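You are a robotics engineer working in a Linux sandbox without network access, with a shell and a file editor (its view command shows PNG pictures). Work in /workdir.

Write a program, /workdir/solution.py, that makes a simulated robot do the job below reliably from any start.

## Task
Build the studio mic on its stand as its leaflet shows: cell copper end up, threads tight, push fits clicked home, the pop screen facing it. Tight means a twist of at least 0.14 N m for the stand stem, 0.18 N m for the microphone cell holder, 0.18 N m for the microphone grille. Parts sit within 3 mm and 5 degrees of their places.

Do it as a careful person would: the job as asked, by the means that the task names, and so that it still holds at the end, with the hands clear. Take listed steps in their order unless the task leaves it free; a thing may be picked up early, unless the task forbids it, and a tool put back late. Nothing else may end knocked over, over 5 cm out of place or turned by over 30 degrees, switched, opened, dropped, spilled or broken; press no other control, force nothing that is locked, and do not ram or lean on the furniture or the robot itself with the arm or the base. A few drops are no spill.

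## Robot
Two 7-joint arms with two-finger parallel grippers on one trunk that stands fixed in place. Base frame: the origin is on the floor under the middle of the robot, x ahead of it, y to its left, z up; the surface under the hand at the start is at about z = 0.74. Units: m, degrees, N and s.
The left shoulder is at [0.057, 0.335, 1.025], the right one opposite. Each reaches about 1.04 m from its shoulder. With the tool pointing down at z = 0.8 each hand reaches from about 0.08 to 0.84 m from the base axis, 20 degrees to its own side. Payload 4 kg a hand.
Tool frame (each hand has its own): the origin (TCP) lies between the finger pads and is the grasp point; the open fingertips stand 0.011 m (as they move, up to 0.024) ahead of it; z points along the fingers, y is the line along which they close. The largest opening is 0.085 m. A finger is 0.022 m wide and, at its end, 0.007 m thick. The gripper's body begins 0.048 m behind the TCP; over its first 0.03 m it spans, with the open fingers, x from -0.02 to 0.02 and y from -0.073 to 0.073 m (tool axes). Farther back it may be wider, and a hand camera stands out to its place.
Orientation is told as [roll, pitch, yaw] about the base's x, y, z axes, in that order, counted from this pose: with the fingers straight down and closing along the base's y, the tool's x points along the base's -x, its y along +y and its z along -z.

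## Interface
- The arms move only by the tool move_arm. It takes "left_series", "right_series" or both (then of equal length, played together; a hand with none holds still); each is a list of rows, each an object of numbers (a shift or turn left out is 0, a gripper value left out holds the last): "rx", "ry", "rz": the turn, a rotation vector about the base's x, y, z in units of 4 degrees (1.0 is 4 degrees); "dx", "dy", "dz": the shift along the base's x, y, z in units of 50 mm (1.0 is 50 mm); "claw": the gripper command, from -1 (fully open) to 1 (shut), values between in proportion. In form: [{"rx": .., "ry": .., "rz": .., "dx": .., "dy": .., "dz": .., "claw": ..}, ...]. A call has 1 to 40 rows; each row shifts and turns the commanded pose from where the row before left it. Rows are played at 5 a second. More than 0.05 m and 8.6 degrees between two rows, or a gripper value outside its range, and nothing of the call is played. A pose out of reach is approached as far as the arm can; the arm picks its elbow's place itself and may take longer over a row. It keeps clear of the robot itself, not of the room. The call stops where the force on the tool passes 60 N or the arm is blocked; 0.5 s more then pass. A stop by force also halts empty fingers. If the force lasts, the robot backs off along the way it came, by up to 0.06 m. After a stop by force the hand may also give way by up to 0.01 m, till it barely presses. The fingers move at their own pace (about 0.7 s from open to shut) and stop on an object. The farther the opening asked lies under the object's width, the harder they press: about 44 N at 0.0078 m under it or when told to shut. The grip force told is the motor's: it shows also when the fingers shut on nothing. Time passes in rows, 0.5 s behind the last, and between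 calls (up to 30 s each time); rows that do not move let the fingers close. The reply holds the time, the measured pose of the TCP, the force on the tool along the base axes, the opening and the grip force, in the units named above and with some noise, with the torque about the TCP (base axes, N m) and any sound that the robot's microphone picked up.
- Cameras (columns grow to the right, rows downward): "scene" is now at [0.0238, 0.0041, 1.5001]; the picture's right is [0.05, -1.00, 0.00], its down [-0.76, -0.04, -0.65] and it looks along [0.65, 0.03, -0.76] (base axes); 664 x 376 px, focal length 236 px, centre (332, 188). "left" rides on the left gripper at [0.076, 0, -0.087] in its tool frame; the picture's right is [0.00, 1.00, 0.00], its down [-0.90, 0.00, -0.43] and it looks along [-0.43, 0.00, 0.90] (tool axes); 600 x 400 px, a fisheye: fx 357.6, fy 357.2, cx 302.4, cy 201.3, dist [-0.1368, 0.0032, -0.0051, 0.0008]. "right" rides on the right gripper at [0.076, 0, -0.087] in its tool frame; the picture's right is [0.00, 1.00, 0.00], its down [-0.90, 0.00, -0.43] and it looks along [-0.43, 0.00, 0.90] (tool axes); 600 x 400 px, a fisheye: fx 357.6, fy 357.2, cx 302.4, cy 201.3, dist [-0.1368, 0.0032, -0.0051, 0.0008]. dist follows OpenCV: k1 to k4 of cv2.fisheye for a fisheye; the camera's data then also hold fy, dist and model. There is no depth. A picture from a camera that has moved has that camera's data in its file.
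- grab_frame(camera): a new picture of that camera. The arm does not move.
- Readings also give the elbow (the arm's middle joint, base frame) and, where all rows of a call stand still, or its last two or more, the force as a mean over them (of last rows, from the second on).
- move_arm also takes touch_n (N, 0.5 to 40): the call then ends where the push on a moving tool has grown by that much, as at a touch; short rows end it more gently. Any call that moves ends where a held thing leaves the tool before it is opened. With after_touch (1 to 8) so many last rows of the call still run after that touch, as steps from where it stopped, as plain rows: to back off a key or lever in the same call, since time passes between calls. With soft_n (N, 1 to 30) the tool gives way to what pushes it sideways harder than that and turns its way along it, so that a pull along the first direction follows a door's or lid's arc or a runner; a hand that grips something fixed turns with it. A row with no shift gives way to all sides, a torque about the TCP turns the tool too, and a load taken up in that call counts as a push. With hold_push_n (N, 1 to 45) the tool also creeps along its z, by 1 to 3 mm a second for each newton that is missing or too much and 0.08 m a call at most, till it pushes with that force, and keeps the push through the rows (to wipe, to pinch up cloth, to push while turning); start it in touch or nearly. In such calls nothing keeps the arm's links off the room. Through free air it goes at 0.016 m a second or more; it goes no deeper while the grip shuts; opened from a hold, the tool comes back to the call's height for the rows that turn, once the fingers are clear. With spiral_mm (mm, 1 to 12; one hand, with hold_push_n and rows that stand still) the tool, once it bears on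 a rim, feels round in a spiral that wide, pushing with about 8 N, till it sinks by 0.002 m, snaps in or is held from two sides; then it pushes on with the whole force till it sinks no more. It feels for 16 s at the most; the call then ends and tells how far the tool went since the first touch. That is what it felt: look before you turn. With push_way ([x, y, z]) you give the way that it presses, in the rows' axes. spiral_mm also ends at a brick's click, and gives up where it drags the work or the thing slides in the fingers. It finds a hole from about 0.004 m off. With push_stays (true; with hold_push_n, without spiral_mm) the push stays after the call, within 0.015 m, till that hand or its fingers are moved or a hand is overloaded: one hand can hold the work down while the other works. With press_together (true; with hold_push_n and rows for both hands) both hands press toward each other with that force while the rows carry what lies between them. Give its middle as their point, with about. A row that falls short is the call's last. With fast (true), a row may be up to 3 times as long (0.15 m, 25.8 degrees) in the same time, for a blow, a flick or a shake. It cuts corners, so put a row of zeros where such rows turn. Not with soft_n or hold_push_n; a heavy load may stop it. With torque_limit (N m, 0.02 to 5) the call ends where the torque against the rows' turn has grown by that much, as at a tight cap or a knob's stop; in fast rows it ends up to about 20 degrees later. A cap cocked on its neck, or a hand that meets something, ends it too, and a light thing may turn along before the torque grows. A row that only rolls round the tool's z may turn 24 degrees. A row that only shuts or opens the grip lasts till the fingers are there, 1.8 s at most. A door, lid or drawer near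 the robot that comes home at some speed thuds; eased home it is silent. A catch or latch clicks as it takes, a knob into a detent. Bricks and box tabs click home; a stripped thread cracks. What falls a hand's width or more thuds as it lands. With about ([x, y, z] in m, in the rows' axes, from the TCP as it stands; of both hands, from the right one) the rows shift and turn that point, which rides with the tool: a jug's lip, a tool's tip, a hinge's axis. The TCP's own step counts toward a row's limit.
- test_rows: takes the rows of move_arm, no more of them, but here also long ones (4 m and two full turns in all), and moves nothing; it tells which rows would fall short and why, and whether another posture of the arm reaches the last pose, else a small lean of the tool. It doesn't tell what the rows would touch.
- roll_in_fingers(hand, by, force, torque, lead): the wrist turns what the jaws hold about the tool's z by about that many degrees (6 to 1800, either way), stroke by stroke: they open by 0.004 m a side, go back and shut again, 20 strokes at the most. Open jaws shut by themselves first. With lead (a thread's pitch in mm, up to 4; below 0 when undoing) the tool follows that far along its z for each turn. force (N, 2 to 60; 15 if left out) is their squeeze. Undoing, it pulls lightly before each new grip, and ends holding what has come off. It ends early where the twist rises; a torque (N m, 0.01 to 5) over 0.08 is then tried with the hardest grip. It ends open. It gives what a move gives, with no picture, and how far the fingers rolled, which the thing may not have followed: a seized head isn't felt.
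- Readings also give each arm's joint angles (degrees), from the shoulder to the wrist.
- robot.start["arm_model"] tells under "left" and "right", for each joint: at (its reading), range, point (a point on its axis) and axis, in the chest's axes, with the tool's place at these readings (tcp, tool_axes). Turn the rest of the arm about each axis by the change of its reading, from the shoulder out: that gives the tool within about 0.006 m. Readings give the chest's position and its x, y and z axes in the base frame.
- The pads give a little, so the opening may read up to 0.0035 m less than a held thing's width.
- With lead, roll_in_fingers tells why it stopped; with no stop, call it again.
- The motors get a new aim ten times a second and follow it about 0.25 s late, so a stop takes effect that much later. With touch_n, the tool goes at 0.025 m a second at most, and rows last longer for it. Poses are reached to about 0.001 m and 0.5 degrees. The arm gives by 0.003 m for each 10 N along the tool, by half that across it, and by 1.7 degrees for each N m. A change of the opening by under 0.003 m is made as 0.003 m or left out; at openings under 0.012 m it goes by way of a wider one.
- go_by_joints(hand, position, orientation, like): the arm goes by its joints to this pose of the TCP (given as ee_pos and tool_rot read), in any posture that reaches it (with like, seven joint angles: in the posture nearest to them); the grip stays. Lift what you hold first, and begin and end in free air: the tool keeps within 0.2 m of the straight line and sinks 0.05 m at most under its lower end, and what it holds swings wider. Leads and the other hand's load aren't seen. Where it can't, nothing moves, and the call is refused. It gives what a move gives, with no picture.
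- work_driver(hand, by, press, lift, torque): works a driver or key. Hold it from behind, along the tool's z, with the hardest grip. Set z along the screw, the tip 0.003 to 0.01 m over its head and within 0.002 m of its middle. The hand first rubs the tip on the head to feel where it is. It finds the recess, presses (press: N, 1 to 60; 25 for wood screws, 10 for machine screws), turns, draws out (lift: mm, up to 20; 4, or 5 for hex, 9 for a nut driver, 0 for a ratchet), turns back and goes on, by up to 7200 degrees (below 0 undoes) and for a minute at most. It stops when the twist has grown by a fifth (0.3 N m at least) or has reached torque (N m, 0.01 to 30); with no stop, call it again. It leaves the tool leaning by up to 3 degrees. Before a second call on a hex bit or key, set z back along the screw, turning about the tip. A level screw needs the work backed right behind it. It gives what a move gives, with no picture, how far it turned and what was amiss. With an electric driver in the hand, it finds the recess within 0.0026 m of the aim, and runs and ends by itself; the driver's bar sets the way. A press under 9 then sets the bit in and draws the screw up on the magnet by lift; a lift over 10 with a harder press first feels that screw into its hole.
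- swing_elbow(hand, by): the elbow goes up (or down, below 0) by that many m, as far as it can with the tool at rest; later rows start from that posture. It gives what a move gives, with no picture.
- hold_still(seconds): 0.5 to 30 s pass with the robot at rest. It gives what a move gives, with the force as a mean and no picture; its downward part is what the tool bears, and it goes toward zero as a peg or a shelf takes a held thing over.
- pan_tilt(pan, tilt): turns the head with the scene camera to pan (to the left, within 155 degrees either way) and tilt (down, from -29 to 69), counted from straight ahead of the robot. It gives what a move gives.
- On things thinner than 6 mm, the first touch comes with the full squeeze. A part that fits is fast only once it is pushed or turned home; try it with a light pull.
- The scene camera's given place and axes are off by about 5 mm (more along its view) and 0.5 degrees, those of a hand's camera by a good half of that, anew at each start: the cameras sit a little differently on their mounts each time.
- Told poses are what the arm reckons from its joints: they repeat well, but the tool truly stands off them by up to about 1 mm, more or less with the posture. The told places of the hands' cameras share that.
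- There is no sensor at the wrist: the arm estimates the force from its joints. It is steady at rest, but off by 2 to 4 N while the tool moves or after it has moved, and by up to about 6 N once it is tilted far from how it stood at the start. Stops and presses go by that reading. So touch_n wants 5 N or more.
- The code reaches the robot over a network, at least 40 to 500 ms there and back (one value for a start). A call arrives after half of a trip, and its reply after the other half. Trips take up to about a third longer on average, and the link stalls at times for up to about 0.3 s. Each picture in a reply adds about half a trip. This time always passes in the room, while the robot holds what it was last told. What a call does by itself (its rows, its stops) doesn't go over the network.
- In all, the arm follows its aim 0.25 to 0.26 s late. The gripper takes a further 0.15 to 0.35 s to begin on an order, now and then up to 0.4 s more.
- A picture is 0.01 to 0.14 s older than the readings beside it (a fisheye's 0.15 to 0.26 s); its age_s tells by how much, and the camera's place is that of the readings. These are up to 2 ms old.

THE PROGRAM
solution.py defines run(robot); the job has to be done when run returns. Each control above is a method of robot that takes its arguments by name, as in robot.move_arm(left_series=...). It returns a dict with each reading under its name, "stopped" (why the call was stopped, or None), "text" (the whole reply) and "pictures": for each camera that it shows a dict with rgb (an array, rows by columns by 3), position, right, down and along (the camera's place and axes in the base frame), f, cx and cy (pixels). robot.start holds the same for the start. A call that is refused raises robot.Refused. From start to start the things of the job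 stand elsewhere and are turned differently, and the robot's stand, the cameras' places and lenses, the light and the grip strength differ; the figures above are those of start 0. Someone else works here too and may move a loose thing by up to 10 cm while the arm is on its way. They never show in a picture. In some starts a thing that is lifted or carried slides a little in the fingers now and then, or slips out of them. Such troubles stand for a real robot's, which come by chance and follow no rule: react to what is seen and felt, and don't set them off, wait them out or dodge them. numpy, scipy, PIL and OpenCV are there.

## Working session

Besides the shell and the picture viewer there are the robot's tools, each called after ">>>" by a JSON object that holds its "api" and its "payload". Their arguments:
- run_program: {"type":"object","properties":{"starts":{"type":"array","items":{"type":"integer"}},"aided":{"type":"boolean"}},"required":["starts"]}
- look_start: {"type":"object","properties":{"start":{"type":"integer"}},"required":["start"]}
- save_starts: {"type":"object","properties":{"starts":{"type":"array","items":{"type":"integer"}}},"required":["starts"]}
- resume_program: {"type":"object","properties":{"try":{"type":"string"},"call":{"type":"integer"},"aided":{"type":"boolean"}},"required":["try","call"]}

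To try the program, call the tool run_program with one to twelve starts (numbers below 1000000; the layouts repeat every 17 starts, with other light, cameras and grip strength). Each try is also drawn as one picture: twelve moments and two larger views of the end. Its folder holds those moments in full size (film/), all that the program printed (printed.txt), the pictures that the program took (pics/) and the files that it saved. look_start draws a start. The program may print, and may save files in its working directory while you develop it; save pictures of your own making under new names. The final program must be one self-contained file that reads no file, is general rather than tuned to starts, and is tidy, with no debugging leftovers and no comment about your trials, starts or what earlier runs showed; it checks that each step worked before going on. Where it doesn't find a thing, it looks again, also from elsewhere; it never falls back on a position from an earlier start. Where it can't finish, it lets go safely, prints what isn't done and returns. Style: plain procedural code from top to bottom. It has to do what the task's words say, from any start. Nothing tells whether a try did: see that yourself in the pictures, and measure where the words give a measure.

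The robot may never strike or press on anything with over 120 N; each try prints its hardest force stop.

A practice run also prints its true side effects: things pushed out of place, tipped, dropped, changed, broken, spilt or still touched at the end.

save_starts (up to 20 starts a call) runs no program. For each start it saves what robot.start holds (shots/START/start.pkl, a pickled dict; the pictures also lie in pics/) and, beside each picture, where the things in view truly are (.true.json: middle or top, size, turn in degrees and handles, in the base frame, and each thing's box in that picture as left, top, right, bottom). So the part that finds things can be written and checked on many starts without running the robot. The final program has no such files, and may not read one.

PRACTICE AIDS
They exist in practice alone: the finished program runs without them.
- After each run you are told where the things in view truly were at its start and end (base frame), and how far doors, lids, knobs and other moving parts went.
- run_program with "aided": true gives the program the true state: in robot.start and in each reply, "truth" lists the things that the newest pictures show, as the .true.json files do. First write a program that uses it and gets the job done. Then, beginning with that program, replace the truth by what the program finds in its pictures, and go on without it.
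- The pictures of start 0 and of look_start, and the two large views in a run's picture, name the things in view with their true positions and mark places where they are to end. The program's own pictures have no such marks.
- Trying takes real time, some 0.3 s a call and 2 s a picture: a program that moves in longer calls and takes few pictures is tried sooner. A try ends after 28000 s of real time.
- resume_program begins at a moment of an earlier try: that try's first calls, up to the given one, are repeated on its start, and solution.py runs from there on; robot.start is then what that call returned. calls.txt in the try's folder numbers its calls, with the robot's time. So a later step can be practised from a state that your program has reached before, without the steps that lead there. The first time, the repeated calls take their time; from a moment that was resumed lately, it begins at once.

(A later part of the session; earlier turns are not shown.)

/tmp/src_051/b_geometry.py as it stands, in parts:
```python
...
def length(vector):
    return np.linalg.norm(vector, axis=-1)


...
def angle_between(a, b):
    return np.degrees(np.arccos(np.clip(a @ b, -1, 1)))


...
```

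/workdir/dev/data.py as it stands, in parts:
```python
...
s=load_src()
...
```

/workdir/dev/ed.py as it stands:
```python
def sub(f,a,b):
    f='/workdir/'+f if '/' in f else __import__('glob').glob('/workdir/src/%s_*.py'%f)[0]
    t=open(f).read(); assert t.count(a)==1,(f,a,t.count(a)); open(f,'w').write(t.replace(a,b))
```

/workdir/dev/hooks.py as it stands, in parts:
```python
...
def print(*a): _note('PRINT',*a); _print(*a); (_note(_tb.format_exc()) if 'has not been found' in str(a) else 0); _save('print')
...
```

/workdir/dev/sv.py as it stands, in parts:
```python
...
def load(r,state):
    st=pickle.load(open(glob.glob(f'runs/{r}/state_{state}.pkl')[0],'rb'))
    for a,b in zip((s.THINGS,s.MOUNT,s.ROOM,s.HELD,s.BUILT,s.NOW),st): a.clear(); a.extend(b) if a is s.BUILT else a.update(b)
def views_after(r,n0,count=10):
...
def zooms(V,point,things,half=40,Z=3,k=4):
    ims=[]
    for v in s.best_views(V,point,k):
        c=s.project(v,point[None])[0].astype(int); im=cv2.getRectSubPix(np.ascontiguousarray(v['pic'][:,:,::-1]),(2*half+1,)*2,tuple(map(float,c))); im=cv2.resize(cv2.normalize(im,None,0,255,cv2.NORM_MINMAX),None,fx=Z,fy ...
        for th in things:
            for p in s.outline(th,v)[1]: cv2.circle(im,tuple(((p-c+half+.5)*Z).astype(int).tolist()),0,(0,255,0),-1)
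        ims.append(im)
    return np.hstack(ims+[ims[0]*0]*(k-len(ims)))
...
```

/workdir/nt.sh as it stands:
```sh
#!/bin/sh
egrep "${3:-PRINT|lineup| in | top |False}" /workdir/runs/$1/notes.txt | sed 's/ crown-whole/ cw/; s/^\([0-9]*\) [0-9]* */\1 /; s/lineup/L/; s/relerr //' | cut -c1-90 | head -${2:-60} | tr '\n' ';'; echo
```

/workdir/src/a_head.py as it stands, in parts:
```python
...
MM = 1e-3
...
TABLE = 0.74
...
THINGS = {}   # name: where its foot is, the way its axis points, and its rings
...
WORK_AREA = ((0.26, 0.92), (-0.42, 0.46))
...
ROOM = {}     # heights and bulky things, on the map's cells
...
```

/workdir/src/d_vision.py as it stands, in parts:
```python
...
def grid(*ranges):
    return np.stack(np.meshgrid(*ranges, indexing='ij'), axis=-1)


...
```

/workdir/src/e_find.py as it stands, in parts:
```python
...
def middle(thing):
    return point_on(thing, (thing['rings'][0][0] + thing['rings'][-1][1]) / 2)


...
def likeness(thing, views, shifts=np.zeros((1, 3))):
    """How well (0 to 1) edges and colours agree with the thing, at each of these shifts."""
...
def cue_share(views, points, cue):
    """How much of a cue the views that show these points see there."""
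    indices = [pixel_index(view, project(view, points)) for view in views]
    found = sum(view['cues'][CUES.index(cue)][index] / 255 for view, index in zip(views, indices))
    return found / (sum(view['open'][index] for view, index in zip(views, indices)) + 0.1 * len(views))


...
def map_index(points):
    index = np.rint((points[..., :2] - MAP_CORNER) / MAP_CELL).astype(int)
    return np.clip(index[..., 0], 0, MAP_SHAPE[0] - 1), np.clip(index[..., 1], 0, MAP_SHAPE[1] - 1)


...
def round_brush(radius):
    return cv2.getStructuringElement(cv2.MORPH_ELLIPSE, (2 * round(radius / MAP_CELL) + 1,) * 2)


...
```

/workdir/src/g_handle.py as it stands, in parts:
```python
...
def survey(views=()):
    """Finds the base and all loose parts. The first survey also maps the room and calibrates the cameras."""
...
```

```bash
cd /workdir && cat src/c_motion.py src/d_vision.py; cat mk.sh; cat dev/hooks.py
```

```text
# ---------------------------------------------------------------- moving the hands

def call(control, **arguments):
    """Runs one of the robot's controls and keeps its readings."""
    try:
        NOW.update(getattr(NOW['robot'], control)(**arguments))
    except NOW['robot'].Refused as refusal:
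        raise RuntimeError(f'{control} was refused: {refusal}') from None
    for sound in re.findall(r'\b(?:snap|pop)\b', ' '.join(re.findall('heard:.*', NOW['text']))):
        NOW['loose'] = sound == 'pop'
    if HELD and 'left the tool' in NOW['text']:
        HELD.clear()
        raise RuntimeError('it slipped out of the fingers')


def pose_now(hand):
    axes = Rotation.from_euler('xyz', NOW[hand + '_tool_rot'], degrees=True).as_matrix() * [-1, 1, -1]
    return unwound(hand, make_pose(NOW[hand + '_ee_pos'], axes), SIDE[hand] * NOW[hand + '_joint angles'][6])


def opening_now(hand):
    return NOW[hand + '_gripper_width']


def play(hand, poses, **options):
    """Plays the steps between these poses; tells whether the call was stopped."""
    axes = tool_axes(poses)
    turns = Rotation.from_matrix(axes[1:] @ axes[:-1].transpose(0, 2, 1)).as_rotvec(degrees=True)
    steps = np.c_[np.diff(poses[:, :3], axis=0) / 0.05, turns / 4]
    rows = [dict(zip(('dx', 'dy', 'dz', 'rx', 'ry', 'rz'), step)) for step in steps.tolist()]
    call('move_arm', **{hand + '_series': rows}, **options)
    return bool(NOW['stopped'])


def set_opening(hand, opening):
    call('move_arm', **{hand + '_series': [{'claw': float(np.clip(1 - opening / 0.0425, -1, 1))}]})


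def keep_elbow_up(hand):
    """The elbow strays sideways while the wrist turns, and would meet what stands beside the table."""
    stray = np.array(NOW[hand + '_elbow']) - arm_posture(hand, pose_now(hand)[None])[1][0]
    if length(stray) > 0.06 or stray[1] > 0.008 and NOW[hand + '_elbow'][1] > ROOM['wall'] - 0.15:
        call('swing_elbow', hand=hand, by=0.1)


def go_untwisted(hand, pose):
    """Goes by the joints to a pose near the shoulder, where the first and third joint may have wound against each other."""
    call('go_by_joints', hand=hand, position=pose[:3].tolist(), orientation=[0, 0, float(wrap(pose[5] - 180))],
         like=[0, 0, 0, 100, 0, 80, float(NOW[hand + '_joint angles'][6])])
    if NOW['stopped']:
        raise RuntimeError(f'the {hand} arm was stopped: {NOW["stopped"]}')


def move(hand, goal):
    """Goes straight to a pose through free air, in pieces short enough to watch the elbow."""
    change = goal - pose_now(hand)
    pieces = max(length(change[:3]) / 0.5, length(change[3:5]) / 14, abs(change[5]) / 48, 0.1)
    if arm_posture(hand, np.linspace(goal - change, goal, 8))[1][:, 1].max() > ROOM['wall'] - 0.115:
        pieces *= 2.5
    for left in range(int(np.ceil(pieces)), 0, -1):
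        start = pose_now(hand)
        change = (goal - start) / left
        rows = max(length(change[:3]) / 0.035, (length(change[3:5]) + abs(change[5])) / 8.2, 1)
        if play(hand, np.linspace(start, start + change, int(np.ceil(rows)) + 1)):
            raise RuntimeError(f'the {hand} arm was stopped: {NOW["stopped"]}')
        keep_elbow_up(hand)
    miss = goal - pose_now(hand)
    if length(miss[:3]) > 6 * MM or length(miss[3:]) > 3:
        raise RuntimeError(f'the {hand} hand fell short of its aim')


# ---------------------------------------------------------------- cameras

def camera_frame(view):
    """Where the camera truly is, and its axes."""
    mount = MOUNT[view['camera']]
    return view['position'] + view['axes'] @ mount[:3] * MM, view['axes'] @ turned(mount[3:])


def project(view, points):
    eye, axes = camera_frame(view)
    seen = (points - eye) @ axes
    angle = np.minimum(np.arctan2(length(seen[..., :2]), seen[..., 2]), 1.35)
    if view['distortion'] is None:
        radius = np.tan(angle)
    else:
        radius = angle * np.polyval([*view['distortion'][::-1], 1], angle ** 2)
    return unit(seen[..., :2]) * radius[..., None] * view['focal'] + view['centre']


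def pixel_index(view, pixels):
    """Rows and columns; what lies outside of the picture falls on its rim, which is never open."""
    rows, columns = view['open'].shape
    whole = (pixels + 0.5).astype(int)
    return np.clip(whole[..., 1], 0, rows - 1), np.clip(whole[..., 0], 0, columns - 1)


def in_view(view, points):
    return view['open'][pixel_index(view, project(view, points))]


def grid(*ranges):
    return np.stack(np.meshgrid(*ranges, indexing='ij'), axis=-1)


def box_points(box, spacing):
    return grid(*[np.linspace(a, b, int(abs(b - a) / spacing) + 2) for a, b in box]).reshape(-1, 3)


def blank(mask, view, points, rim):
    hull = cv2.convexHull(project(view, points).astype(np.int32))
    cv2.fillConvexPoly(mask, hull, 0)
    cv2.polylines(mask, [hull], True, 0, rim)


def open_pixels(view, shape, held):
    """The part of a picture that neither the lens's rim nor the camera's own hand, with what it holds, hides."""
    mask = np.zeros(shape, np.uint8)
    mask[3:-3, 3:-3] = 1
    hand = view['camera']
    if hand in SIDE:
        mask[length(grid(*map(np.arange, shape)) - view['centre'][::-1]) > 0.93 * view['focal'][0]] = 0
        pose = pose_now(hand)
        blocks = [box_points(box, 10 * MM) for box in hand_boxes(opening_now(hand))[:9]]
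        for block in blocks + ([solid_points(held, 7)] if held else []):
            blank(mask, view, pose[:3] + block @ tool_axes(pose).T, 5)
    return mask > 0


def ramp(value, zero, one):
    return np.clip((value - zero) / (one - zero), 0, 1)


def cue_maps(rgb):
    """For each of CUES, how much every pixel shows of it: edges in eight directions, then colours."""
    tone = np.log(rgb)
    red, blue, light = tone[..., 0] - tone[..., 1], tone[..., 2] - tone[..., 1], tone[..., 1]
    right, down = (cv2.Sobel(tone, -1, dx, 1 - dx, scale=1 / 8) for dx in (1, 0))
    power = (right ** 2 + down ** 2).sum(2) + 1e-9
    cosine, sine = (right ** 2 - down ** 2).sum(2) / power, 2 * (right * down).sum(2) / power
    steep = np.sqrt(power)
    edge = ramp(steep, 0.015, 0.06) * ramp(steep / cv2.dilate(steep, np.ones((3, 3))), 0.6, 0.9)
    maps = [cv2.dilate(edge * ramp(cosine * x + sine * y, 0.3, 0.85), np.ones((2, 2)))
            for x, y, _ in towards(np.arange(8) * 45).tolist()]
    grey = ramp(np.hypot(red + 0.04, 0.6 * (blue - 0.07)), 0.2, 0.1)
    plain = ramp(np.hypot(red + 0.02 * light, blue - 0.03 * light), 0.07, 0.03)
    maps += [grey * ramp(2 * blue - light, 0.45, 0.8),
             grey * (1 - 0.8 * plain * ramp(abs(light), 0.35, 0.15)) * ramp(light, -1.3, -0.7),
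             plain * ramp(abs(light + 0.3), 0.8, 0.6)]
    for colour, hue in HUES.items():
        x, y = (np.array(hue) / np.dot(hue, hue)).tolist()
        maps.append(ramp(abs(red * x + blue * y - 1), 0.6, 0.25) * ramp(abs(red * y - blue * x), 0.3, 0.1))
        if colour == 'gold':
            maps[-1] = np.maximum(maps[-1], 0.6 * ramp(light, 0.3, 0.45))
    return (np.array(maps) * 255).astype(np.uint8)


def make_view(camera, picture, held=None):
    """A picture with its camera's data and its colours as multiples of the table's."""
    axes = Rotation.from_matrix(np.array([picture[key] for key in ('right', 'down', 'along')]).T)
    view = {'camera': camera, 'position': np.array(picture['position']), 'axes': axes.as_matrix(),
            'focal': np.array([picture['f'], picture.get('fy', picture['f'])]),
            'centre': np.array([picture['cx'], picture['cy']]), 'distortion': picture.get('dist')}
    rgb = cv2.GaussianBlur(picture['rgb'].astype(np.float32), (0, 0), 0.7) + 8
    view['open'] = open_pixels(view, rgb.shape[:2], held)
    table = box_points([(0.25, 0.78), (-0.33, 0.43), (TABLE, TABLE)], 10 * MM)
    table = table[in_view(view, table)]
    sample = rgb[pixel_index(view, project(view, table))] if len(table) > 200 else rgb[view['open']]
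    view['rgb'] = rgb / np.median(sample, axis=0)
    view['cues'] = cue_maps(view['rgb']) * view['open']
    return view


# ---------------------------------------------------------------- the shapes of things

def make_thing(name, foot, axis=UP):
    return {'rings': RINGS[name], 'foot': np.array(foot, float), 'axis': np.array(axis, float)}


def thing_axes(thing):
    axis = thing['axis']
    across = unit(np.cross([0, 1, 0] if abs(axis[2]) > 0.7 else UP, axis))
    return np.array([across, np.cross(axis, across), axis]).T


def ring_hits(thing, eye, points, slack=0.0):
    """Where the rays from the eye (0) through the points (1) meet each ring, shrunk by slack (mm)."""
    axes = thing_axes(thing) / MM
    start, ray = (eye - thing['foot']) @ axes, (points - eye) @ axes + 1e-9
    speed = length(ray[:, :2]) ** 2
    nearest = -ray[:, :2] @ start[:2] / speed
    miss = start[:2] @ start[:2] - nearest ** 2 * speed
    low, high, radius, bore = np.array([ring[:4] for ring in thing['rings']]).T[..., None]
    outer, inner = (np.sqrt(np.maximum(r ** 2 - miss, 0) / speed) for r in (radius - slack, (bore + slack) * (bore > 0)))
    faces = (np.array([low + slack / 2, high - slack / 2]) - start[2]) / ray[:, 2]
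    enter, leave = np.maximum(faces.min(0), nearest - outer), np.minimum(faces.max(0), nearest + outer)
    enter = np.where(abs(enter - nearest) < inner, nearest + inner, enter)
    return np.where((enter < leave) & (enter > 0), enter, np.inf)


def hidden_by(thing, eye, points, slack=0.4):
    return ring_hits(thing, eye, points, slack).min(0) < 1


def is_inside(thing, points):
    local = (points - thing['foot']) @ thing_axes(thing) / MM
    height, radius = local[:, 2], length(local[:, :2])
    return np.any([(height > low + 1) & (height < high - 1) & (radius < outer - 1) & (radius > bore)
                   for low, high, outer, bore, _ in thing['rings']], axis=0)


def colours_behind(thing, eye, points):
    hits = ring_hits(thing, eye, points)
    return np.where(np.isfinite(hits.min(0)), np.array([ring[4] for ring in thing['rings']])[hits.argmin(0)], '')


def outline(thing, view):
    """Points on the edges that the thing shows, their pixels, the way across each edge, and its worth."""
    axes, eye = thing_axes(thing), camera_frame(view)[0]
    local_eye = (eye - thing['foot']) @ axes / MM
    points, tangents = [], []
    for low, high, radius, bore, _ in thing['rings']:
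        for height, r in ((low + BEVEL, radius - BEVEL), (high - BEVEL, radius - BEVEL), (low, abs(bore)), (high, bore)):
            if r > 0:
                around = towards(np.linspace(0, 360, int(min(2 * r + 6, 96)), endpoint=False))
                points.append(around * r + UP * height)
                tangents.append(around[:, [1, 0, 2]] * [-1, 1, 0])
        if length(local_eye[:2]) > radius:
            heights = np.arange(low + 1.5, high - 1, 2.5)[:, None]
            for sign in (1, -1):
                angle = bearing(local_eye) + sign * np.degrees(np.arccos(radius / length(local_eye[:2])))
                points.append(towards(angle) * radius + UP * heights)
                tangents.append(UP + 0 * heights)
    points, tangents = thing['foot'] + np.vstack(points) @ axes.T * MM, np.vstack(tangents) @ axes.T
    across = np.cross(tangents, unit(eye - points))
    one, other = (colours_behind(thing, eye, points + unit(across) * step * MM) for step in (0.7, -0.7))
    worth = length(across) * np.where(one != other, 1, 0.35 * (one != 'dark'))
    shown = ~hidden_by(thing, eye, points) & (worth > 0.1)
    points, tangents = points[shown], tangents[shown]
    pixels = project(view, points)
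    return points, pixels, unit(project(view, points + tangents * 1e-4) - pixels)[:, ::-1] * [1, -1], worth[shown]


def skin(thing, view):
    """Points on the faces that the thing shows, their colours, and the area that each stands for."""
    axes, eye = thing_axes(thing), camera_frame(view)[0]
    around = towards(np.arange(0, 360, 30))
    points, normals, colours = [], [], []
    for low, high, radius, bore, colour in thing['rings']:
        for share in (0.27, 0.73):
            points.append(around * radius + UP * (low + share * (high - low)))
            normals.append(around * 2 * radius * (high - low))
            for height, sign, inner in ((low, -1, abs(bore)), (high, 1, max(bore, 0))):
                r = inner + share * (radius - inner)
                points.append(around * r + UP * height)
                normals.append(0 * around + UP * sign * 2 * r * (radius - inner))
        colours += [colour] * 6 * len(around)
    points = thing['foot'] + np.vstack(points) @ axes.T * MM
    areas = (np.vstack(normals) @ axes.T * unit(eye - points)).sum(1)
    shown = (areas > 0) & ~hidden_by(thing, eye, points)
    return points[shown], np.array(colours)[shown], areas[shown]


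# ---------------------------------------------------------------- fitting shapes to edges

def nearest_edges(view, pixels, normals, reach):
    """How far along each normal the picture has an edge, and how clear it is (0 to 1)."""
    steps = np.arange(-reach - 1, reach + 1.01, 0.5)
    line = (pixels[:, None] + normals[:, None] * steps[:, None]).astype(np.float32)
    profile = cv2.remap(view['rgb'], line, None, cv2.INTER_CUBIC, borderMode=cv2.BORDER_REPLICATE)
    slope = length(profile[:, 2:] - profile[:, :-2])
    peaks = slope[:, 1:-1] * (slope[:, 1:-1] >= slope[:, 2:]) * (slope[:, 1:-1] > slope[:, :-2])
    peaks /= np.sqrt(length(profile[:, 2:-2]))
    best = (np.minimum(peaks, 0.08 + 0.3 * peaks) * np.exp(-(steps[2:-2] / reach) ** 2)).argmax(1)
    each = np.arange(len(best))
    before, at, after = (slope[each, best + k] for k in range(3))
    between = 0.25 * (before - after) / np.minimum(before - 2 * at + after, -1e-6)
    return steps[best + 2] + np.clip(between, -0.5, 0.5), np.clip(peaks[each, best] / 0.08 - 0.3, 0, 1)


def edge_equations(thing, view, reach, others):
    """Linear equations in the thing's and the camera's shift (mm) and turn (degrees)."""
    points, pixels, normals, worth = outline(thing, view)
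    eye, axes = camera_frame(view)
    shown = view['open'][pixel_index(view, pixels)]
    for other in others:
        shown &= ~hidden_by(other, eye, points, -0.7)
    if shown.sum() < 6:
        return np.zeros((0, 12)), np.zeros(0), np.zeros(0)
    points, pixels, normals = points[shown], pixels[shown], normals[shown]
    slopes = ((project(view, points[:, None] + np.eye(3) * 1e-5) - pixels[:, None]) * normals[:, None]).sum(2)
    shift, turn = slopes * 100, np.radians(slopes * 1e5)
    rows = np.c_[shift, np.cross(points - thing['foot'], turn), -shift @ axes, np.cross(eye - points, turn) @ axes]
    offsets, clearness = nearest_edges(view, pixels, normals, reach)
    return rows, offsets, clearness * worth[shown]


def fit(things, views, play, reaches=(5, 3, 2, 1.5), calibrate=False, others=()):
    """Moves the things till their outlines lie on the edges in the views.

    play tells how far they may be off: along x, y, z in mm and about them in degrees. With
    calibrate, the cameras' mounts are fitted as well. others may hide the things.
    """
    cameras = list(MOUNT)
    slack = np.r_[np.tile(play, len(things)), np.tile(np.repeat([3, 0.3], 3), len(cameras))]
    moved = np.r_[np.zeros(6 * len(things)), *MOUNT.values()]
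    free = slice(None if calibrate else 6 * len(things))
    for reach in reaches:
        blocks = []
        for (number, thing), view in itertools.product(enumerate(things), views):
            rows, offsets, clearness = edge_equations(thing, view, reach, others)
            block = np.zeros((len(rows), len(things) + len(cameras), 6))
            block[:, number], block[:, len(things) + cameras.index(view['camera'])] = rows[:, :6], rows[:, 6:]
            blocks.append((block.reshape(len(rows), len(moved))[:, free], offsets, clearness))
        rows, offsets, clearness = map(np.concatenate, zip(*blocks))
        step = np.zeros(len(moved))
        for scale in (1, 0.5, 0.3, 0.3):
            weighted = rows.T * clearness / (1 + ((offsets - rows @ step[free]) / (scale * reach)) ** 2)
            step[free] = np.linalg.solve(weighted @ rows + np.diag(slack[free] ** -2.0),
                                         weighted @ offsets - (moved / slack ** 2)[free])
        moved += step
        for thing, change in zip(things, step.reshape(-1, 6)):
            thing.update(foot=thing['foot'] + change[:3] * MM, axis=turned(change[3:]) @ thing['axis'])
        MOUNT.update(zip(cameras, moved.reshape(-1, 6)[len(things):].copy()))
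#!/bin/sh
cd /workdir; cat src/*.py dev/hooks.py $1 dev/log.py > solution.py; python3 -m pyflakes solution.py 2>/dev/null; python3 -c "import solution"

# ---- dev hooks
import pickle as _pk, traceback as _tb
_T={}
def _note(*a):
    line='# '+' '.join(str(x) for x in a); r=NOW['robot']; r._f.write(line+'\n'); r._f.flush()
    with open('notes.txt','a') as f: f.write('%d %.0f %s\n'%(r._n,NOW['time_s'],line[2:]))
def _mm(v): return str(np.round(np.asarray(v)*1e3,1).tolist()).replace(', ',',')
def _truth():
    for x in NOW.get('truth') or []:
        n=x['name'].split()[-1]; _T['preamp' if n=='preamplifier' else n]=x
def _err(n,thing):
    _truth()
    if n not in _T: return '?'
    t=_T[n]; c=np.array(t['centre'])
    if n in('base','screen'): return _mm(thing['foot']-np.r_[c[:2],t['foot_top_z'][0]])+' tilt%.1f yaw%.0f'%(t['tilt'],t['yaw'])
    return _mm(middle(thing)-c)+' tilt%.1f'%t['tilt']
def _hook(name,after=None,before=None):
    f=globals()[name]
    def g(*a,**k):
        if before: before(*a,**k)
        r=f(*a,**k)
        if after: after(r,*a,**k)
        return r
    globals()[name]=g
def _save(tag):
    _pk.dump((THINGS,MOUNT,ROOM,HELD,BUILT,{k:v for k,v in NOW.items() if k not in('robot','pictures')}),open('state_%s_%d.pkl'%(tag,NOW['robot']._n),'wb'))
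_print=print
def print(*a): _note('PRINT',*a); _print(*a); (_note(_tb.format_exc()) if 'has not been found' in str(a) else 0); _save('print')
_hook('persist',before=lambda n:(_note('STEP',n),_save(n)))
_hook('survey',lambda r,*a:_note('survey missing',[n for n in LOOKS if n not in THINGS and n not in BUILT]))
_hook('confirm',lambda r,n,v,*a:len(v)==1 and _note(' confirm',n,bool(r),'%.2f'%likeness(THINGS[n],v)[0],_err(n,THINGS[n])))
_hook('check_hold',lambda r,v:_note(' hold',HELD['name'],bool(r),'%.2f'%likeness(held_now(),[v])[0],_mm(HELD['thing']['foot']),_err(HELD['name'],held_now())))
_hook('take',before=lambda n,g,**k:_note('take',n,g['hand'],np.round(g['pose'][3:]).tolist(),'c%.1f'%g['cost']))
_hook('put_down',lambda r,*a,**k:_note('put',a,'%.4f'%r))
_hook('line_up',lambda r,n,t:(_truth(),n in _T and t in _T and _note('lineup',n,'relerr',_mm((r-held_now()['foot'])[:2]-(np.array(_T[t]['centre'])-_T[n]['centre'])[:2]),'crown-whole',_mm((r-THINGS[t]['foot'])[:2]))))
_hook('feel_in',lambda r,top,*a:_note('in',HELD['name'],_mm(held_now()['foot']-top*FLAT-UP*TABLE)))
_hook('feel_top',lambda r,n:_note('top',n,'%.1f'%(r[1]*1e3),'LOOSE' if NOW['loose'] else ''))
TRIES=4
```

```bash
cd /workdir && cat dev/t9.py dev/sv.py dev/data.py dev/t4.py dev/drops.py dev/log.py; ls; ls runs 2>/dev/null | tail -20
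```

```text
"""all recorded recovery surveys after a drop or slip"""
import sys,re; sys.path.insert(0,'dev')
from sv import *
for f in sorted(glob.glob('runs/%s*/notes.txt'%sys.argv[1])):
    r=f.split('/')[1]
    for l in open(f):
        m=re.match(r'(\d+) \d+ PRINT (\w+): (%s)'%(sys.argv[2] if len(sys.argv)>2 else 'dropped|it slipped|the .* neither'),l)
        if not m: continue
        load(r,'print_'+m[1]); V,T=views_after(r,int(m[1])); s.tour=lambda:V
        if len(V)<6: continue
        lost=[n for n in s.PARTS if n not in s.THINGS and n not in s.BUILT]
        if not lost: continue
        t=time.time(); s.survey(); o=''
        for n in lost:
            th=s.THINGS.get(n); o+=' %s tilt %d: '%(n,T[n]['tilt'])+('MISSING' if not th else 'err %.0f tilt %.0f like %.2f'%(s.length(s.middle(th)-T[n]['centre'])*1e3,s.angle_between(th['axis'],s.UP),th['likeness']))
        print(r[-2:],m[1],'%.0fs'%(time.time()-t),o,flush=True)
"""sv.py run state first_call : repeats the survey that follows a saved state"""
import sys,time; sys.path.insert(0,'dev')
from data import *
def load(r,state):
    st=pickle.load(open(glob.glob(f'runs/{r}/state_{state}.pkl')[0],'rb'))
    for a,b in zip((s.THINGS,s.MOUNT,s.ROOM,s.HELD,s.BUILT,s.NOW),st): a.clear(); a.extend(b) if a is s.BUILT else a.update(b)
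def views_after(r,n0,count=10):
    now={};T={};V=[]
    for n,name,kw,rd,p in records('runs/'+r):
        now.update(rd); addtruth(T,rd)
        if n>n0 and p and name=='grab_frame':
            (c,pic),=p.items()
            if abs(now[c+'_ee_pos'][2]-1.03)>.004:
                if V: break
                continue
            pic['rgb']=cv2.imread('runs/%s/c%04d.png'%(r,n))[:,:,::-1]; s.NOW.update(now); V.append(dict(s.make_view(c,pic),n=n,pic=pic['rgb']))
            if len(V)==count: break
    return V,T
def zooms(V,point,things,half=40,Z=3,k=4):
    ims=[]
    for v in s.best_views(V,point,k):
        c=s.project(v,point[None])[0].astype(int); im=cv2.getRectSubPix(np.ascontiguousarray(v['pic'][:,:,::-1]),(2*half+1,)*2,tuple(map(float,c))); im=cv2.resize(cv2.normalize(im,None,0,255,cv2.NORM_MINMAX),None,fx=Z,fy=Z,interpolation=cv2.INTER_CUBIC)
        for th in things:
            for p in s.outline(th,v)[1]: cv2.circle(im,tuple(((p-c+half+.5)*Z).astype(int).tolist()),0,(0,255,0),-1)
        ims.append(im)
    return np.hstack(ims+[ims[0]*0]*(k-len(ims)))
if __name__=='__main__':
    r,state,name=sys.argv[1:4]; load(r,state); V,T=views_after(r,int(state.split('_')[-1])); s.tour=lambda:V
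    t=time.time(); s.survey(); print(len(V),'%.0fs'%(time.time()-t),T[name]['centre'],T[name]['tilt'],T[name]['yaw'])
    ns=[n for n in ([name,'disc'] if name=='screen' else [name]) if n in s.THINGS]
    for n in ns: th=s.THINGS[n]; print(n,np.round(s.middle(th)*1e3),th['axis'],s.likeness(th,s.best_views(V,s.middle(th),5)))
    cv2.imwrite('v/a.png',zooms(V,np.array(T[name]['centre']),[s.THINGS[n] for n in ns],*((130,1) if name=='screen' else (40,3))))
import sys,pickle,glob,types,os,cv2,numpy as np
np.set_printoptions(precision=2,suppress=True,linewidth=200)
def load_src():
    m=types.ModuleType('s')
    for f in sorted(glob.glob('/workdir/src/*.py')): exec(compile(open(f).read(),f,'exec'),m.__dict__)
    return m
s=load_src()
SHORT={'preamplifier':'preamp'}
def records(d):
    f=open(d+'/all.pkl','rb')
    while True:
        try: yield pickle.load(f)
        except EOFError: return
def tthing(n,t):
    c=np.array(t['centre']); L=t['size'][2]
    if t['tilt']<45: return s.make_thing(n,np.r_[c[:2],t['foot_top_z'][0]])
    if t['tilt']>135: return s.make_thing(n,np.r_[c[:2],t['foot_top_z'][1]],-s.UP)
    a=s.towards(t['yaw']+(90 if n=='sleeve' else 0)); return s.make_thing(n,c-a*L/2,a)
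def tthings(T):
    o={n:tthing(n,t) for n,t in T.items() if n in s.RINGS}
    if 'base' in o: o['pin']=s.make_thing('pin',o['base']['foot']+s.towards(T['base']['yaw']-90)*.046+[0,0,.018])
    if 'screen' in o: o['disc']=s.make_thing('disc',o['screen']['foot']+[0,0,.168],s.towards(T['screen']['yaw']+90))
    return o
def addtruth(T,r):
    for x in r.get('truth') or []: n=x['name'].split()[-1]; T[SHORT.get(n,n)]=x
def frames(d,upto=10**9):
    """(number, camera, picture, readings, truth)"""
    now={}; T={}
    if os.path.exists(d+'/start.pkl'):
        r=pickle.load(open(d+'/start.pkl','rb')); now.update(r); addtruth(T,r)
        for c,p in r['pictures'].items():
            if c!='scene': yield 0,c,p,dict(now),dict(T)
    for n,name,kw,r,pics in records(d):
        if n>upto: return
        now.update(r); addtruth(T,r)
        for c,p in pics.items():
            p=dict(p,rgb=cv2.imread(d+'/c%04d.png'%n)[:,:,::-1].copy()); yield n,c,p,dict(now),dict(T)
def reset():
    s.THINGS.clear(); s.MOUNT.update({c:np.zeros(6) for c in('left','right','scene')})
def view(f):
    s.NOW.update(f[3]); v=s.make_view(f[1],f[2]); v['raw']=f[2]['rgb']; v['n']=f[0]; return v
def draw(v,things,mask=True):
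    im=v['raw'][:,:,::-1].copy()
    if mask: im[~v['open']]=im[~v['open']]//2+np.array([60,0,0],np.uint8)
    for t in things:
        for p in s.outline(t,v)[1]:
            if 0<=p[0]<im.shape[1]-1 and 0<=p[1]<im.shape[0]-1: im[int(p[1]+.5),int(p[0]+.5)]=(0,255,0)
    return im
def zoom(v,things,size=320,pad=.62):
    uv=np.vstack([s.outline(t,v)[1] for t in things]); c=(uv.min(0)+uv.max(0))/2; k=size/2/((uv.max(0)-uv.min(0)).max()*pad)
    im=cv2.warpAffine(v['raw'][:,:,::-1].copy(),np.array([[k,0,size/2-k*c[0]],[0,k,size/2-k*c[1]]]),(size,size),flags=cv2.INTER_CUBIC)
    for t in things:
        P,uv,_,_=s.outline(t,v); ok=v['open'][s.pixel_index(v,uv)]
        for o in things:
            if o is not t: ok&=~s.hidden_by(o,s.camera_frame(v)[0],P,-.7)
        for p in (uv[ok]-c)*k+size/2: cv2.circle(im,tuple(np.round(p).astype(int)),1,(0,255,0),-1)
    return im
def sheet(L,cols,name='v/a.png',sc=1):
    L=[cv2.resize(i,(int(L[0].shape[1]*sc),int(L[0].shape[0]*sc)),interpolation=cv2.INTER_AREA) for i in L]
    while len(L)%cols: L.append(L[0]*0)
    cv2.imwrite(name,np.vstack([np.hstack(L[i:i+cols]) for i in range(0,len(L),cols)]))
SURVEYS=sorted(glob.glob('/workdir/runs/03[34]_*'))
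from data import *
import time,itertools
for d in (SURVEYS if len(sys.argv)<2 else SURVEYS[int(sys.argv[1])::2]):
    reset(); F=list(frames(d)); t=time.time(); V=[view(f) for f in F if f[1]!='scene']; T=tthings(F[-1][4]); o=[d[-2:]]
    for n in 'base damper ring preamp sleeve liner disc holder stem spacer capsule grille cell'.split():
        ok=s.find(n,V)
        if not ok: o.append(n+' MISSING'); continue
        b=s.THINGS[n]
        if n in('base','liner','grille'): s.fit([t for k,t in s.THINGS.items() if k not in('disc','screen')],V,s.STANDING,(10,6,4,3,2,1.5),True)
        if n=='base': s.map_room(V)
        if n=='disc':
            s.fit([b],V,(5,5,3,.5,.5,10)); s.THINGS['screen']=s.make_thing('screen',b['foot']-[0,0,.168]); o.append('z%.4f a%.1f'%(b['foot'][2],90-abs(90-s.angle_between(b['axis'],T[n]['axis']))))
        else: s.unmap(b)
        e=s.length(s.middle(b)-s.middle(T[n]))*1e3
        o.append('%s %.0f'%(n[:3],b['likeness']*100)+(' ERR%.0f'%e if e>3 else '')+(' POST' if abs(b['axis'][2]-T[n]['axis'][2])>.1 else ''))
    p=s.find_pin(V); v=p['foot']-s.THINGS['base']['foot']; o.append('pin %.2f %.1f %.1f'%(p['likeness'],s.wrap(s.bearing(v)-s.bearing(T['pin']['foot']-T['base']['foot'])),s.length(v[:2])*1e3))
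    pickle.dump((s.THINGS,s.MOUNT,s.ROOM,p),open('/tmp/w%s.pkl'%d[-2:],'wb'))
    print(*o,'%.0fs'%(time.time()-t),flush=True)

# dev: lets go of every part once, somewhere on its way or over the stand
_dropped=set(); _mv=move
_rng=None
def move(hand,goal):
    global _rng
    n=HELD.get('name')
    if _rng is None: _rng=np.random.default_rng(int(NOW['robot'].start['left_ee_pos'][0]*1e4))
    if n and HELD['hand']==hand and n not in _dropped and n in DROPS and length((goal[:3]-THINGS['base']['foot'])[:2])<(.01 if n!='screen' else .1):
        _dropped.add(n); a=pose_now(hand); f=_rng.choice([.4,.6,.75,.85,1]); _mv(hand,a+(goal-a)*f)
        set_opening(hand,HELD['width']+.008); HELD.clear(); call('hold_still',seconds=3); _truth(); _note('DROP',n,f,_mm(np.array(_T[n]['centre'])-THINGS['base']['foot']),_T[n]['tilt'])
        raise RuntimeError('dropped')
    _mv(hand,goal)
TRIES=6
DROPS=list(PARTS)

class Logged:
    def __init__(s,r):
        s._r=r; s.start=r.start; s.Refused=r.Refused; s._f=open('log.txt','w'); s._n=0; s._all=[]
    def __getattr__(s,name):
        def f(**kw):
            try: r=getattr(s._r,name)(**kw)
            except s._r.Refused as e:
                s._f.write('REFUSED %s %s\n'%(name,e)); s._f.flush(); raise
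            s._n+=1
            hs=[h for h in('left','right') if h+'_series' in kw or kw.get('hand')==h]
            std=('time_s','left_','right_','chest','head','left joints','right joints')
            extra=' / '.join(l.split('; the commanded')[0] for l in r['text'].splitlines() if not l.startswith(std))
            o='%d %s %s %s'%(s._n,r.get('time_s',''),name,' '.join('%s=%s'%(k,len(v) if k.endswith('series') else np.round(v,3).tolist() if not isinstance(v,(str,bool)) else v) for k,v in kw.items()))
            for h in hs:
                if h+'_ee_pos' in r: o+=' p%s r%s q%s ey%.2f F%s Mz%s w%s'%(r[h+'_ee_pos'],r[h+'_tool_rot'],np.round(r[h+'_joint angles']).astype(int).tolist(),r[h+'_elbow'][1],r[h+'_wrist_force'],r[h+'_moment'][2],r[h+'_gripper_width'])
            s._f.write(o.replace(', ',',').replace('_series','')+(' | '+extra if name!='grab_frame' else '')+'\n'); s._f.flush()
            import pickle
            with open('all.pkl','ab') as g: pickle.dump((s._n,name,kw,{k:v for k,v in r.items() if k!='pictures'},{c:{k:v for k,v in p.items() if k!='rgb'} for c,p in r['pictures'].items()}),g)
            for c,p in r['pictures'].items(): cv2.imwrite('c%04d.png'%s._n,p['rgb'][:,:,::-1],[cv2.IMWRITE_PNG_COMPRESSION,1])
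            return r
        return f
_run=run
def run(robot): _run(Logged(robot))
dev
ex.sh
lg.sh
mk.sh
nt.sh
pics
rs.sh
runs
shots
solution.py
src
start0
tile.py
tr.py
v
043_start52
043_start55
043_start57
043_start58
044_start59
044_start61
044_start63
044_start64
044_start65
044_start67
045_start61
046_start61
047_start61
048_start61
049_start61
050_start61
051_start68
051_start73
051_start79
051_start82
```

```bash
cd /workdir && cat > /tmp/d1.py <<'E'
import sys; sys.path.insert(0,'dev')
from sv import *
r,n,name=sys.argv[1:4]
load(r,'print_'+n); V,T=views_after(r,int(n)); s.tour=lambda:V
c=np.array(T[name]['centre']); print(c,T[name]['tilt'],T[name]['yaw'], s.THINGS['base']['foot'])
oj=s.judged
def j(nm,thing,views,play):
    o=oj(nm,thing,views,play)
    if nm==name and (o['likeness']>.45 or s.length(s.middle(o)-c)<.03): print('L' if play is s.LOOSE else 'S',np.round(s.middle(o)*1e3),'err %.0f'%(s.length(s.middle(o)-c)*1e3),'tilt %.0f'%s.angle_between(o['axis'],s.UP),'%.2f %.2f raw %.2f'%(thing['likeness'],o['likeness'],s.likeness(o,views)[0]),len(views))
    return o
s.judged=j
s.survey()
th=s.THINGS.get(name)
ims=[zooms(V,c,[],50,2,5)]
if th: ims.append(zooms(V,s.middle(th),[th],50,2,5))
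cv2.imwrite('v/%s.png'%sys.argv[4],np.vstack(ims))
E
(python3 /tmp/d1.py 051_start68 772 cell b1 > /tmp/o1; python3 /tmp/d1.py 051_start79 318 cell b3 > /tmp/o3) & (python3 /tmp/d1.py 051_start79 154 stem b2 > /tmp/o2; python3 /tmp/d1.py 051_start73 179 stem b4 > /tmp/o4); wait; tail -n 14 /tmp/o1 /tmp/o2 /tmp/o3 /tmp/o4; python3 -c "
import cv2,numpy as np
cv2.imwrite('v/a.png',np.vstack([cv2.imread('v/b%d.png'%i) for i in (1,2,3,4)]))"
```

```text
==> /tmp/o1 <==
[0.6  0.21 0.77] 0 -22.0 [0.55 0.08 0.74]
L [770. 245. 773.] err 179 tilt 177 0.39 0.46 raw 0.46 5

==> /tmp/o2 <==
L [200. -44. 795.] err 368 tilt 48 0.56 0.52 raw 0.52 5
L [196. -66. 764.] err 376 tilt 142 0.66 0.54 raw 0.54 5
L [193. -67. 759.] err 379 tilt 145 0.65 0.55 raw 0.55 5
L [199. -77. 762.] err 375 tilt 154 0.62 0.45 raw 0.45 5
L [203. -80. 798.] err 372 tilt 46 0.62 0.46 raw 0.46 5
L [200. -81. 791.] err 375 tilt 63 0.57 0.48 raw 0.48 5
L [205. -58. 777.] err 366 tilt 128 0.57 0.47 raw 0.47 5
L [204.  -5. 778.] err 361 tilt 140 0.69 0.59 raw 0.59 5
L [196. -11. 766.] err 369 tilt 140 0.63 0.63 raw 0.63 5
L [197. -11. 768.] err 369 tilt 144 0.61 0.57 raw 0.57 5
L [199.   1. 772.] err 366 tilt 126 0.58 0.51 raw 0.51 5
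L [195. -24. 786.] err 371 tilt 64 0.57 0.55 raw 0.55 5
L [196.  -2. 773.] err 370 tilt 124 0.56 0.50 raw 0.50 5
L [780. -75. 774.] err 229 tilt 104 0.53 0.50 raw 0.50 5

==> /tmp/o3 <==
L [199.  -5. 781.] err 590 tilt 88 0.56 0.52 raw 0.52 5
L [186.  13. 764.] err 596 tilt 136 0.53 0.48 raw 0.48 5
L [198.  -4. 780.] err 590 tilt 71 0.52 0.48 raw 0.48 5
L [207.  -9. 771.] err 583 tilt 107 0.51 0.50 raw 0.50 5
L [201. -67. 784.] err 610 tilt 120 0.77 0.66 raw 0.66 5
L [201. -68. 784.] err 611 tilt 109 0.75 0.67 raw 0.67 5
L [200. -62. 783.] err 609 tilt 91 0.72 0.69 raw 0.69 5
L [203. -69. 787.] err 609 tilt 77 0.72 0.62 raw 0.62 5
L [200. -65. 783.] err 610 tilt 101 0.68 0.70 raw 0.70 5
L [201. -63. 784.] err 609 tilt 117 0.66 0.68 raw 0.68 5
L [203.  53. 787.] err 570 tilt 121 0.54 0.49 raw 0.49 5
L [203.  61. 788.] err 568 tilt 138 0.54 0.47 raw 0.47 5
L [200.  46. 785.] err 574 tilt 143 0.54 0.50 raw 0.50 5
L [200.  39. 785.] err 575 tilt 139 0.51 0.47 raw 0.47 5

==> /tmp/o4 <==
S [598. 321. 753.] err 288 tilt 90 0.55 0.56 raw 0.56 2
S [599. 324. 753.] err 291 tilt 90 0.55 0.53 raw 0.53 2
L [188.  -9. 756.] err 410 tilt 116 0.56 0.51 raw 0.51 5
L [197. -21. 767.] err 401 tilt 122 0.54 0.49 raw 0.49 5
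L [197.  10. 764.] err 399 tilt 144 0.67 0.57 raw 0.57 5
L [198.   0. 765.] err 398 tilt 151 0.62 0.53 raw 0.53 5
L [199.  -5. 768.] err 397 tilt 119 0.57 0.49 raw 0.49 5
L [201. -10. 774.] err 396 tilt 102 0.56 0.47 raw 0.47 5
L [195.  19. 785.] err 399 tilt 44 0.54 0.45 raw 0.45 5
L [197. -52. 765.] err 407 tilt 141 0.64 0.52 raw 0.52 5
L [198. -54. 766.] err 407 tilt 145 0.59 0.54 raw 0.54 5
L [198. -60. 761.] err 408 tilt 154 0.59 0.47 raw 0.47 5
L [198. -47. 774.] err 405 tilt 118 0.56 0.47 raw 0.47 5
L [201. -54. 794.] err 403 tilt 48 0.53 0.46 raw 0.46 5
```

View /workdir/v/a.png

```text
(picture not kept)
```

```bash
cd /workdir && head -1 /tmp/o3; ./nt.sh 051_start79 40 'missing|cell' | head -20; PYTHONPATH=dev python3 - <<'E'
from ed import sub
sub('e','''    cells = grid(*[np.arange(a - 0.06, b + 0.06, 6 * MM) for a, b in WORK_AREA], TABLE + np.arange(6, 66, 6) * MM)
    free = (1 - cue_share(views, cells, 'table')) ** 3 * (cv2.erode(ROOM['bulky'] * 1.0, round_brush(0.01)) == 0)[map_index(cells)]
''','''    cells = grid(*[np.arange(a - 0.02, b + 0.02, 6 * MM) for a, b in WORK_AREA], TABLE + np.arange(6, 72, 6) * MM)
    free = (1 - cue_share(views, cells, 'table')) ** 3 * (cv2.erode(ROOM['bulky'] * 1.0, round_brush(0.02)) == 0)[map_index(cells)]
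    free[cells[..., 2] < TABLE + ROOM['heights'][map_index(cells)]] *= 0.2
''')
E
sed -i 's/^s.judged=j/s.judged=j\nob=s.best_views\ndef b(v,p,k):\n    f=sys._getframe(1)\n    if f.f_code.co_name in("astray","at_rest") and f.f_locals["name"]==name: print(f.f_code.co_name,f.f_locals.get("colour"),np.round(p*1e3))\n    return ob(v,p,k)\ns.best_views=b/' /tmp/d1.py
(python3 /tmp/d1.py 051_start68 772 cell b1 > /tmp/o1; python3 /tmp/d1.py 051_start79 318 cell b3 > /tmp/o3) & (python3 /tmp/d1.py 051_start79 154 stem b2 > /tmp/o2; python3 /tmp/d1.py 051_start73 179 stem b4 > /tmp/o4); wait; tail -n 40 /tmp/o1 /tmp/o2 /tmp/o3 /tmp/o4
```

```text
[0.76 0.18 0.77] 0 -91.0 [ 0.61 -0.01  0.74]
47 survey missing ['fallen disc'];199 survey missing ['stem', 'fallen disc'];252 survey missing ['stem', 'fallen disc'];307 survey missing ['stem', 'cell', 'fallen disc'];363 survey missing ['stem', 'fallen disc'];418 survey missing ['fallen disc'];467 survey missing ['fallen disc'];472 PRINT not fitted: stem, spacer, damper, holder, cell, sleeve, preamp, capsule, ring, l;
==> /tmp/o1 <==
[0.6  0.21 0.77] 0 -22.0 [0.55 0.08 0.74]
at_rest None [ 260. -255.  760.]
at_rest None [ 260. -285.  760.]
at_rest None [260. 285. 760.]
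at_rest None [260. 255. 760.]
at_rest None [260. 365. 760.]
at_rest None [ 260. -210.  760.]
at_rest None [ 260. -360.  760.]
at_rest None [260. 230. 760.]
at_rest None [ 260. -185.  760.]
at_rest None [260. -25. 760.]
at_rest None [260. 320. 760.]
at_rest None [ 260. -310.  760.]
astray metal [834. 136. 788.]
astray copper [756. 256. 782.]
astray dark [ 258. -266.  794.]
L [ 257. -259.  781.] err 576 tilt 133 0.49 0.46 raw 0.46 4
L [ 256. -258.  781.] err 576 tilt 134 0.49 0.46 raw 0.46 4
L [ 250. -271.  804.] err 590 tilt 127 0.48 0.45 raw 0.45 4
astray metal [834.  64. 776.]
astray copper [768. 280. 776.]
astray dark [240. 256. 806.]
L [243. 252. 802.] err 358 tilt 128 0.44 0.47 raw 0.47 4
astray metal [834. -14. 770.]
astray copper [240. 136. 746.]
astray dark [264. 268. 806.]
L [257. 264. 785.] err 345 tilt 142 0.43 0.46 raw 0.46 4
L [253. 257. 810.] err 350 tilt 128 0.42 0.49 raw 0.49 4

==> /tmp/o2 <==
[0.56 0.   0.78] 0 -54.0 [ 0.61 -0.01  0.74]
at_rest None [ 775. -140.  760.]
at_rest None [775. -55. 760.]
at_rest None [260. 455. 760.]
S [231. 476. 753.] err 580 tilt 90 0.46 0.46 raw 0.46 2
at_rest None [700. 205. 760.]
at_rest None [540. -25. 760.]
S [554. -14. 764.] err 27 tilt 0 0.42 0.42 raw 0.42 5
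at_rest None [590. -75. 760.]
at_rest None [ 775. -110.  760.]
at_rest None [645. -65. 760.]
at_rest None [540.  10. 760.]
S [555.   2. 764.] err 20 tilt 0 0.43 0.41 raw 0.41 5
S [565.   6. 753.] err 29 tilt 90 0.50 0.00 raw 0.37 5
at_rest None [665. -45. 760.]
at_rest None [560. -60. 760.]
at_rest None [655.  40. 760.]
astray dark [246. 376. 806.]
L [228. 382. 786.] err 507 tilt 126 0.67 0.61 raw 0.61 2
L [228. 374. 787.] err 501 tilt 131 0.65 0.61 raw 0.61 2
L [230. 384. 788.] err 507 tilt 120 0.63 0.63 raw 0.63 2
L [229. 382. 805.] err 507 tilt 79 0.62 0.58 raw 0.58 2
L [235. 376. 792.] err 498 tilt 148 0.62 0.58 raw 0.58 2
L [232. 384. 792.] err 506 tilt 108 0.61 0.57 raw 0.57 2
astray metal [786.  58. 794.]
astray dark [ 924. -338.  806.]
L [ 909. -338.  808.] err 485 tilt 68 0.69 0.58 raw 0.58 2
L [ 918. -324.  802.] err 482 tilt 109 0.67 0.63 raw 0.63 2
L [ 930. -328.  795.] err 492 tilt 133 0.67 0.66 raw 0.66 2
L [ 926. -325.  797.] err 488 tilt 128 0.67 0.66 raw 0.66 2
L [ 936. -322.  789.] err 493 tilt 117 0.66 0.62 raw 0.62 2
L [ 909. -322.  807.] err 474 tilt 89 0.66 0.64 raw 0.64 2
astray metal [786.  -8. 794.]
astray dark [ 786. -122.  788.]
astray metal [786. 130. 794.]

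==> /tmp/o3 <==
[0.76 0.18 0.77] 0 -91.0 [ 0.61 -0.01  0.74]
at_rest None [260. 455. 760.]
at_rest None [705. 210. 760.]
at_rest None [775. -55. 760.]
at_rest None [ 775. -140.  760.]
at_rest None [285. 455. 760.]
at_rest None [ 775. -115.  760.]
at_rest None [690. 195. 760.]
at_rest None [685. 220. 760.]
at_rest None [755. 185. 760.]
S [756. 185. 765.] err 2 tilt 0 0.59 0.61 raw 0.61 5
S [753. 189. 747.] err 19 tilt 90 0.30 0.26 raw 0.26 5
at_rest None [685. 130. 760.]
at_rest None [775.  25. 760.]
at_rest None [720. 225. 760.]
astray metal [780. 130. 788.]
astray copper [696. 154. 776.]
astray dark [ 786. -122.  782.]
astray metal [786.  58. 788.]
astray copper [684. 214. 776.]
L [688. 208. 774.] err 74 tilt 125 0.44 0.45 raw 0.45 2
L [691. 206. 769.] err 69 tilt 120 0.42 0.53 raw 0.53 2
astray dark [252. 376. 806.]
L [250. 369. 811.] err 542 tilt 34 0.63 0.55 raw 0.55 2
L [234. 384. 810.] err 562 tilt 124 0.63 0.51 raw 0.51 2
L [246. 380. 817.] err 550 tilt 86 0.63 0.53 raw 0.53 2
L [235. 383. 804.] err 560 tilt 88 0.62 0.51 raw 0.51 2
astray metal [786.  -8. 788.]
astray copper [690. 184. 776.]
astray dark [786. -56. 770.]

==> /tmp/o4 <==
[0.59 0.04 0.79] 0 11.0 [0.59 0.04 0.74]
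at_rest None [775. -95. 760.]
at_rest None [ 775. -170.  760.]
at_rest None [690. 210. 760.]
at_rest None [260. 455. 760.]
S [255. 478. 753.] err 558 tilt 90 0.50 0.53 raw 0.53 2
S [255. 478. 753.] err 559 tilt 90 0.50 0.55 raw 0.55 2
at_rest None [585. 330. 760.]
S [581. 317. 764.] err 284 tilt 0 0.46 0.47 raw 0.47 2
S [598. 321. 753.] err 288 tilt 90 0.55 0.56 raw 0.56 2
S [599. 324. 753.] err 291 tilt 90 0.55 0.53 raw 0.53 2
at_rest None [410. 440. 760.]
at_rest None [575. -30. 760.]
at_rest None [640. -15. 760.]
at_rest None [ 780. -200.  760.]
at_rest None [495. 440. 760.]
at_rest None [570. 100. 760.]
at_rest None [440. 440. 760.]
astray dark [240. 370. 806.]
L [234. 380. 786.] err 499 tilt 127 0.60 0.54 raw 0.54 2
L [226. 365. 806.] err 495 tilt 133 0.59 0.52 raw 0.52 2
L [225. 377. 808.] err 504 tilt 109 0.58 0.57 raw 0.57 2
L [226. 378. 807.] err 503 tilt 110 0.57 0.56 raw 0.56 2
L [232. 385. 786.] err 504 tilt 148 0.57 0.56 raw 0.56 2
L [225. 379. 803.] err 504 tilt 129 0.57 0.49 raw 0.49 2
astray metal [780.  22. 794.]
astray dark [240. 400. 800.]
L [245. 423. 788.] err 522 tilt 94 0.64 0.58 raw 0.58 2
L [240. 410. 793.] err 516 tilt 126 0.62 0.60 raw 0.60 2
L [232. 404. 802.] err 517 tilt 92 0.61 0.57 raw 0.57 2
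L [251. 419. 796.] err 515 tilt 93 0.60 0.57 raw 0.57 2
L [229. 415. 799.] err 527 tilt 87 0.59 0.60 raw 0.60 2
L [237. 411. 797.] err 519 tilt 109 0.59 0.58 raw 0.58 2
astray metal [774. 100. 788.]
astray dark [ 792. -152.  794.]
astray metal [780. -50. 776.]
```

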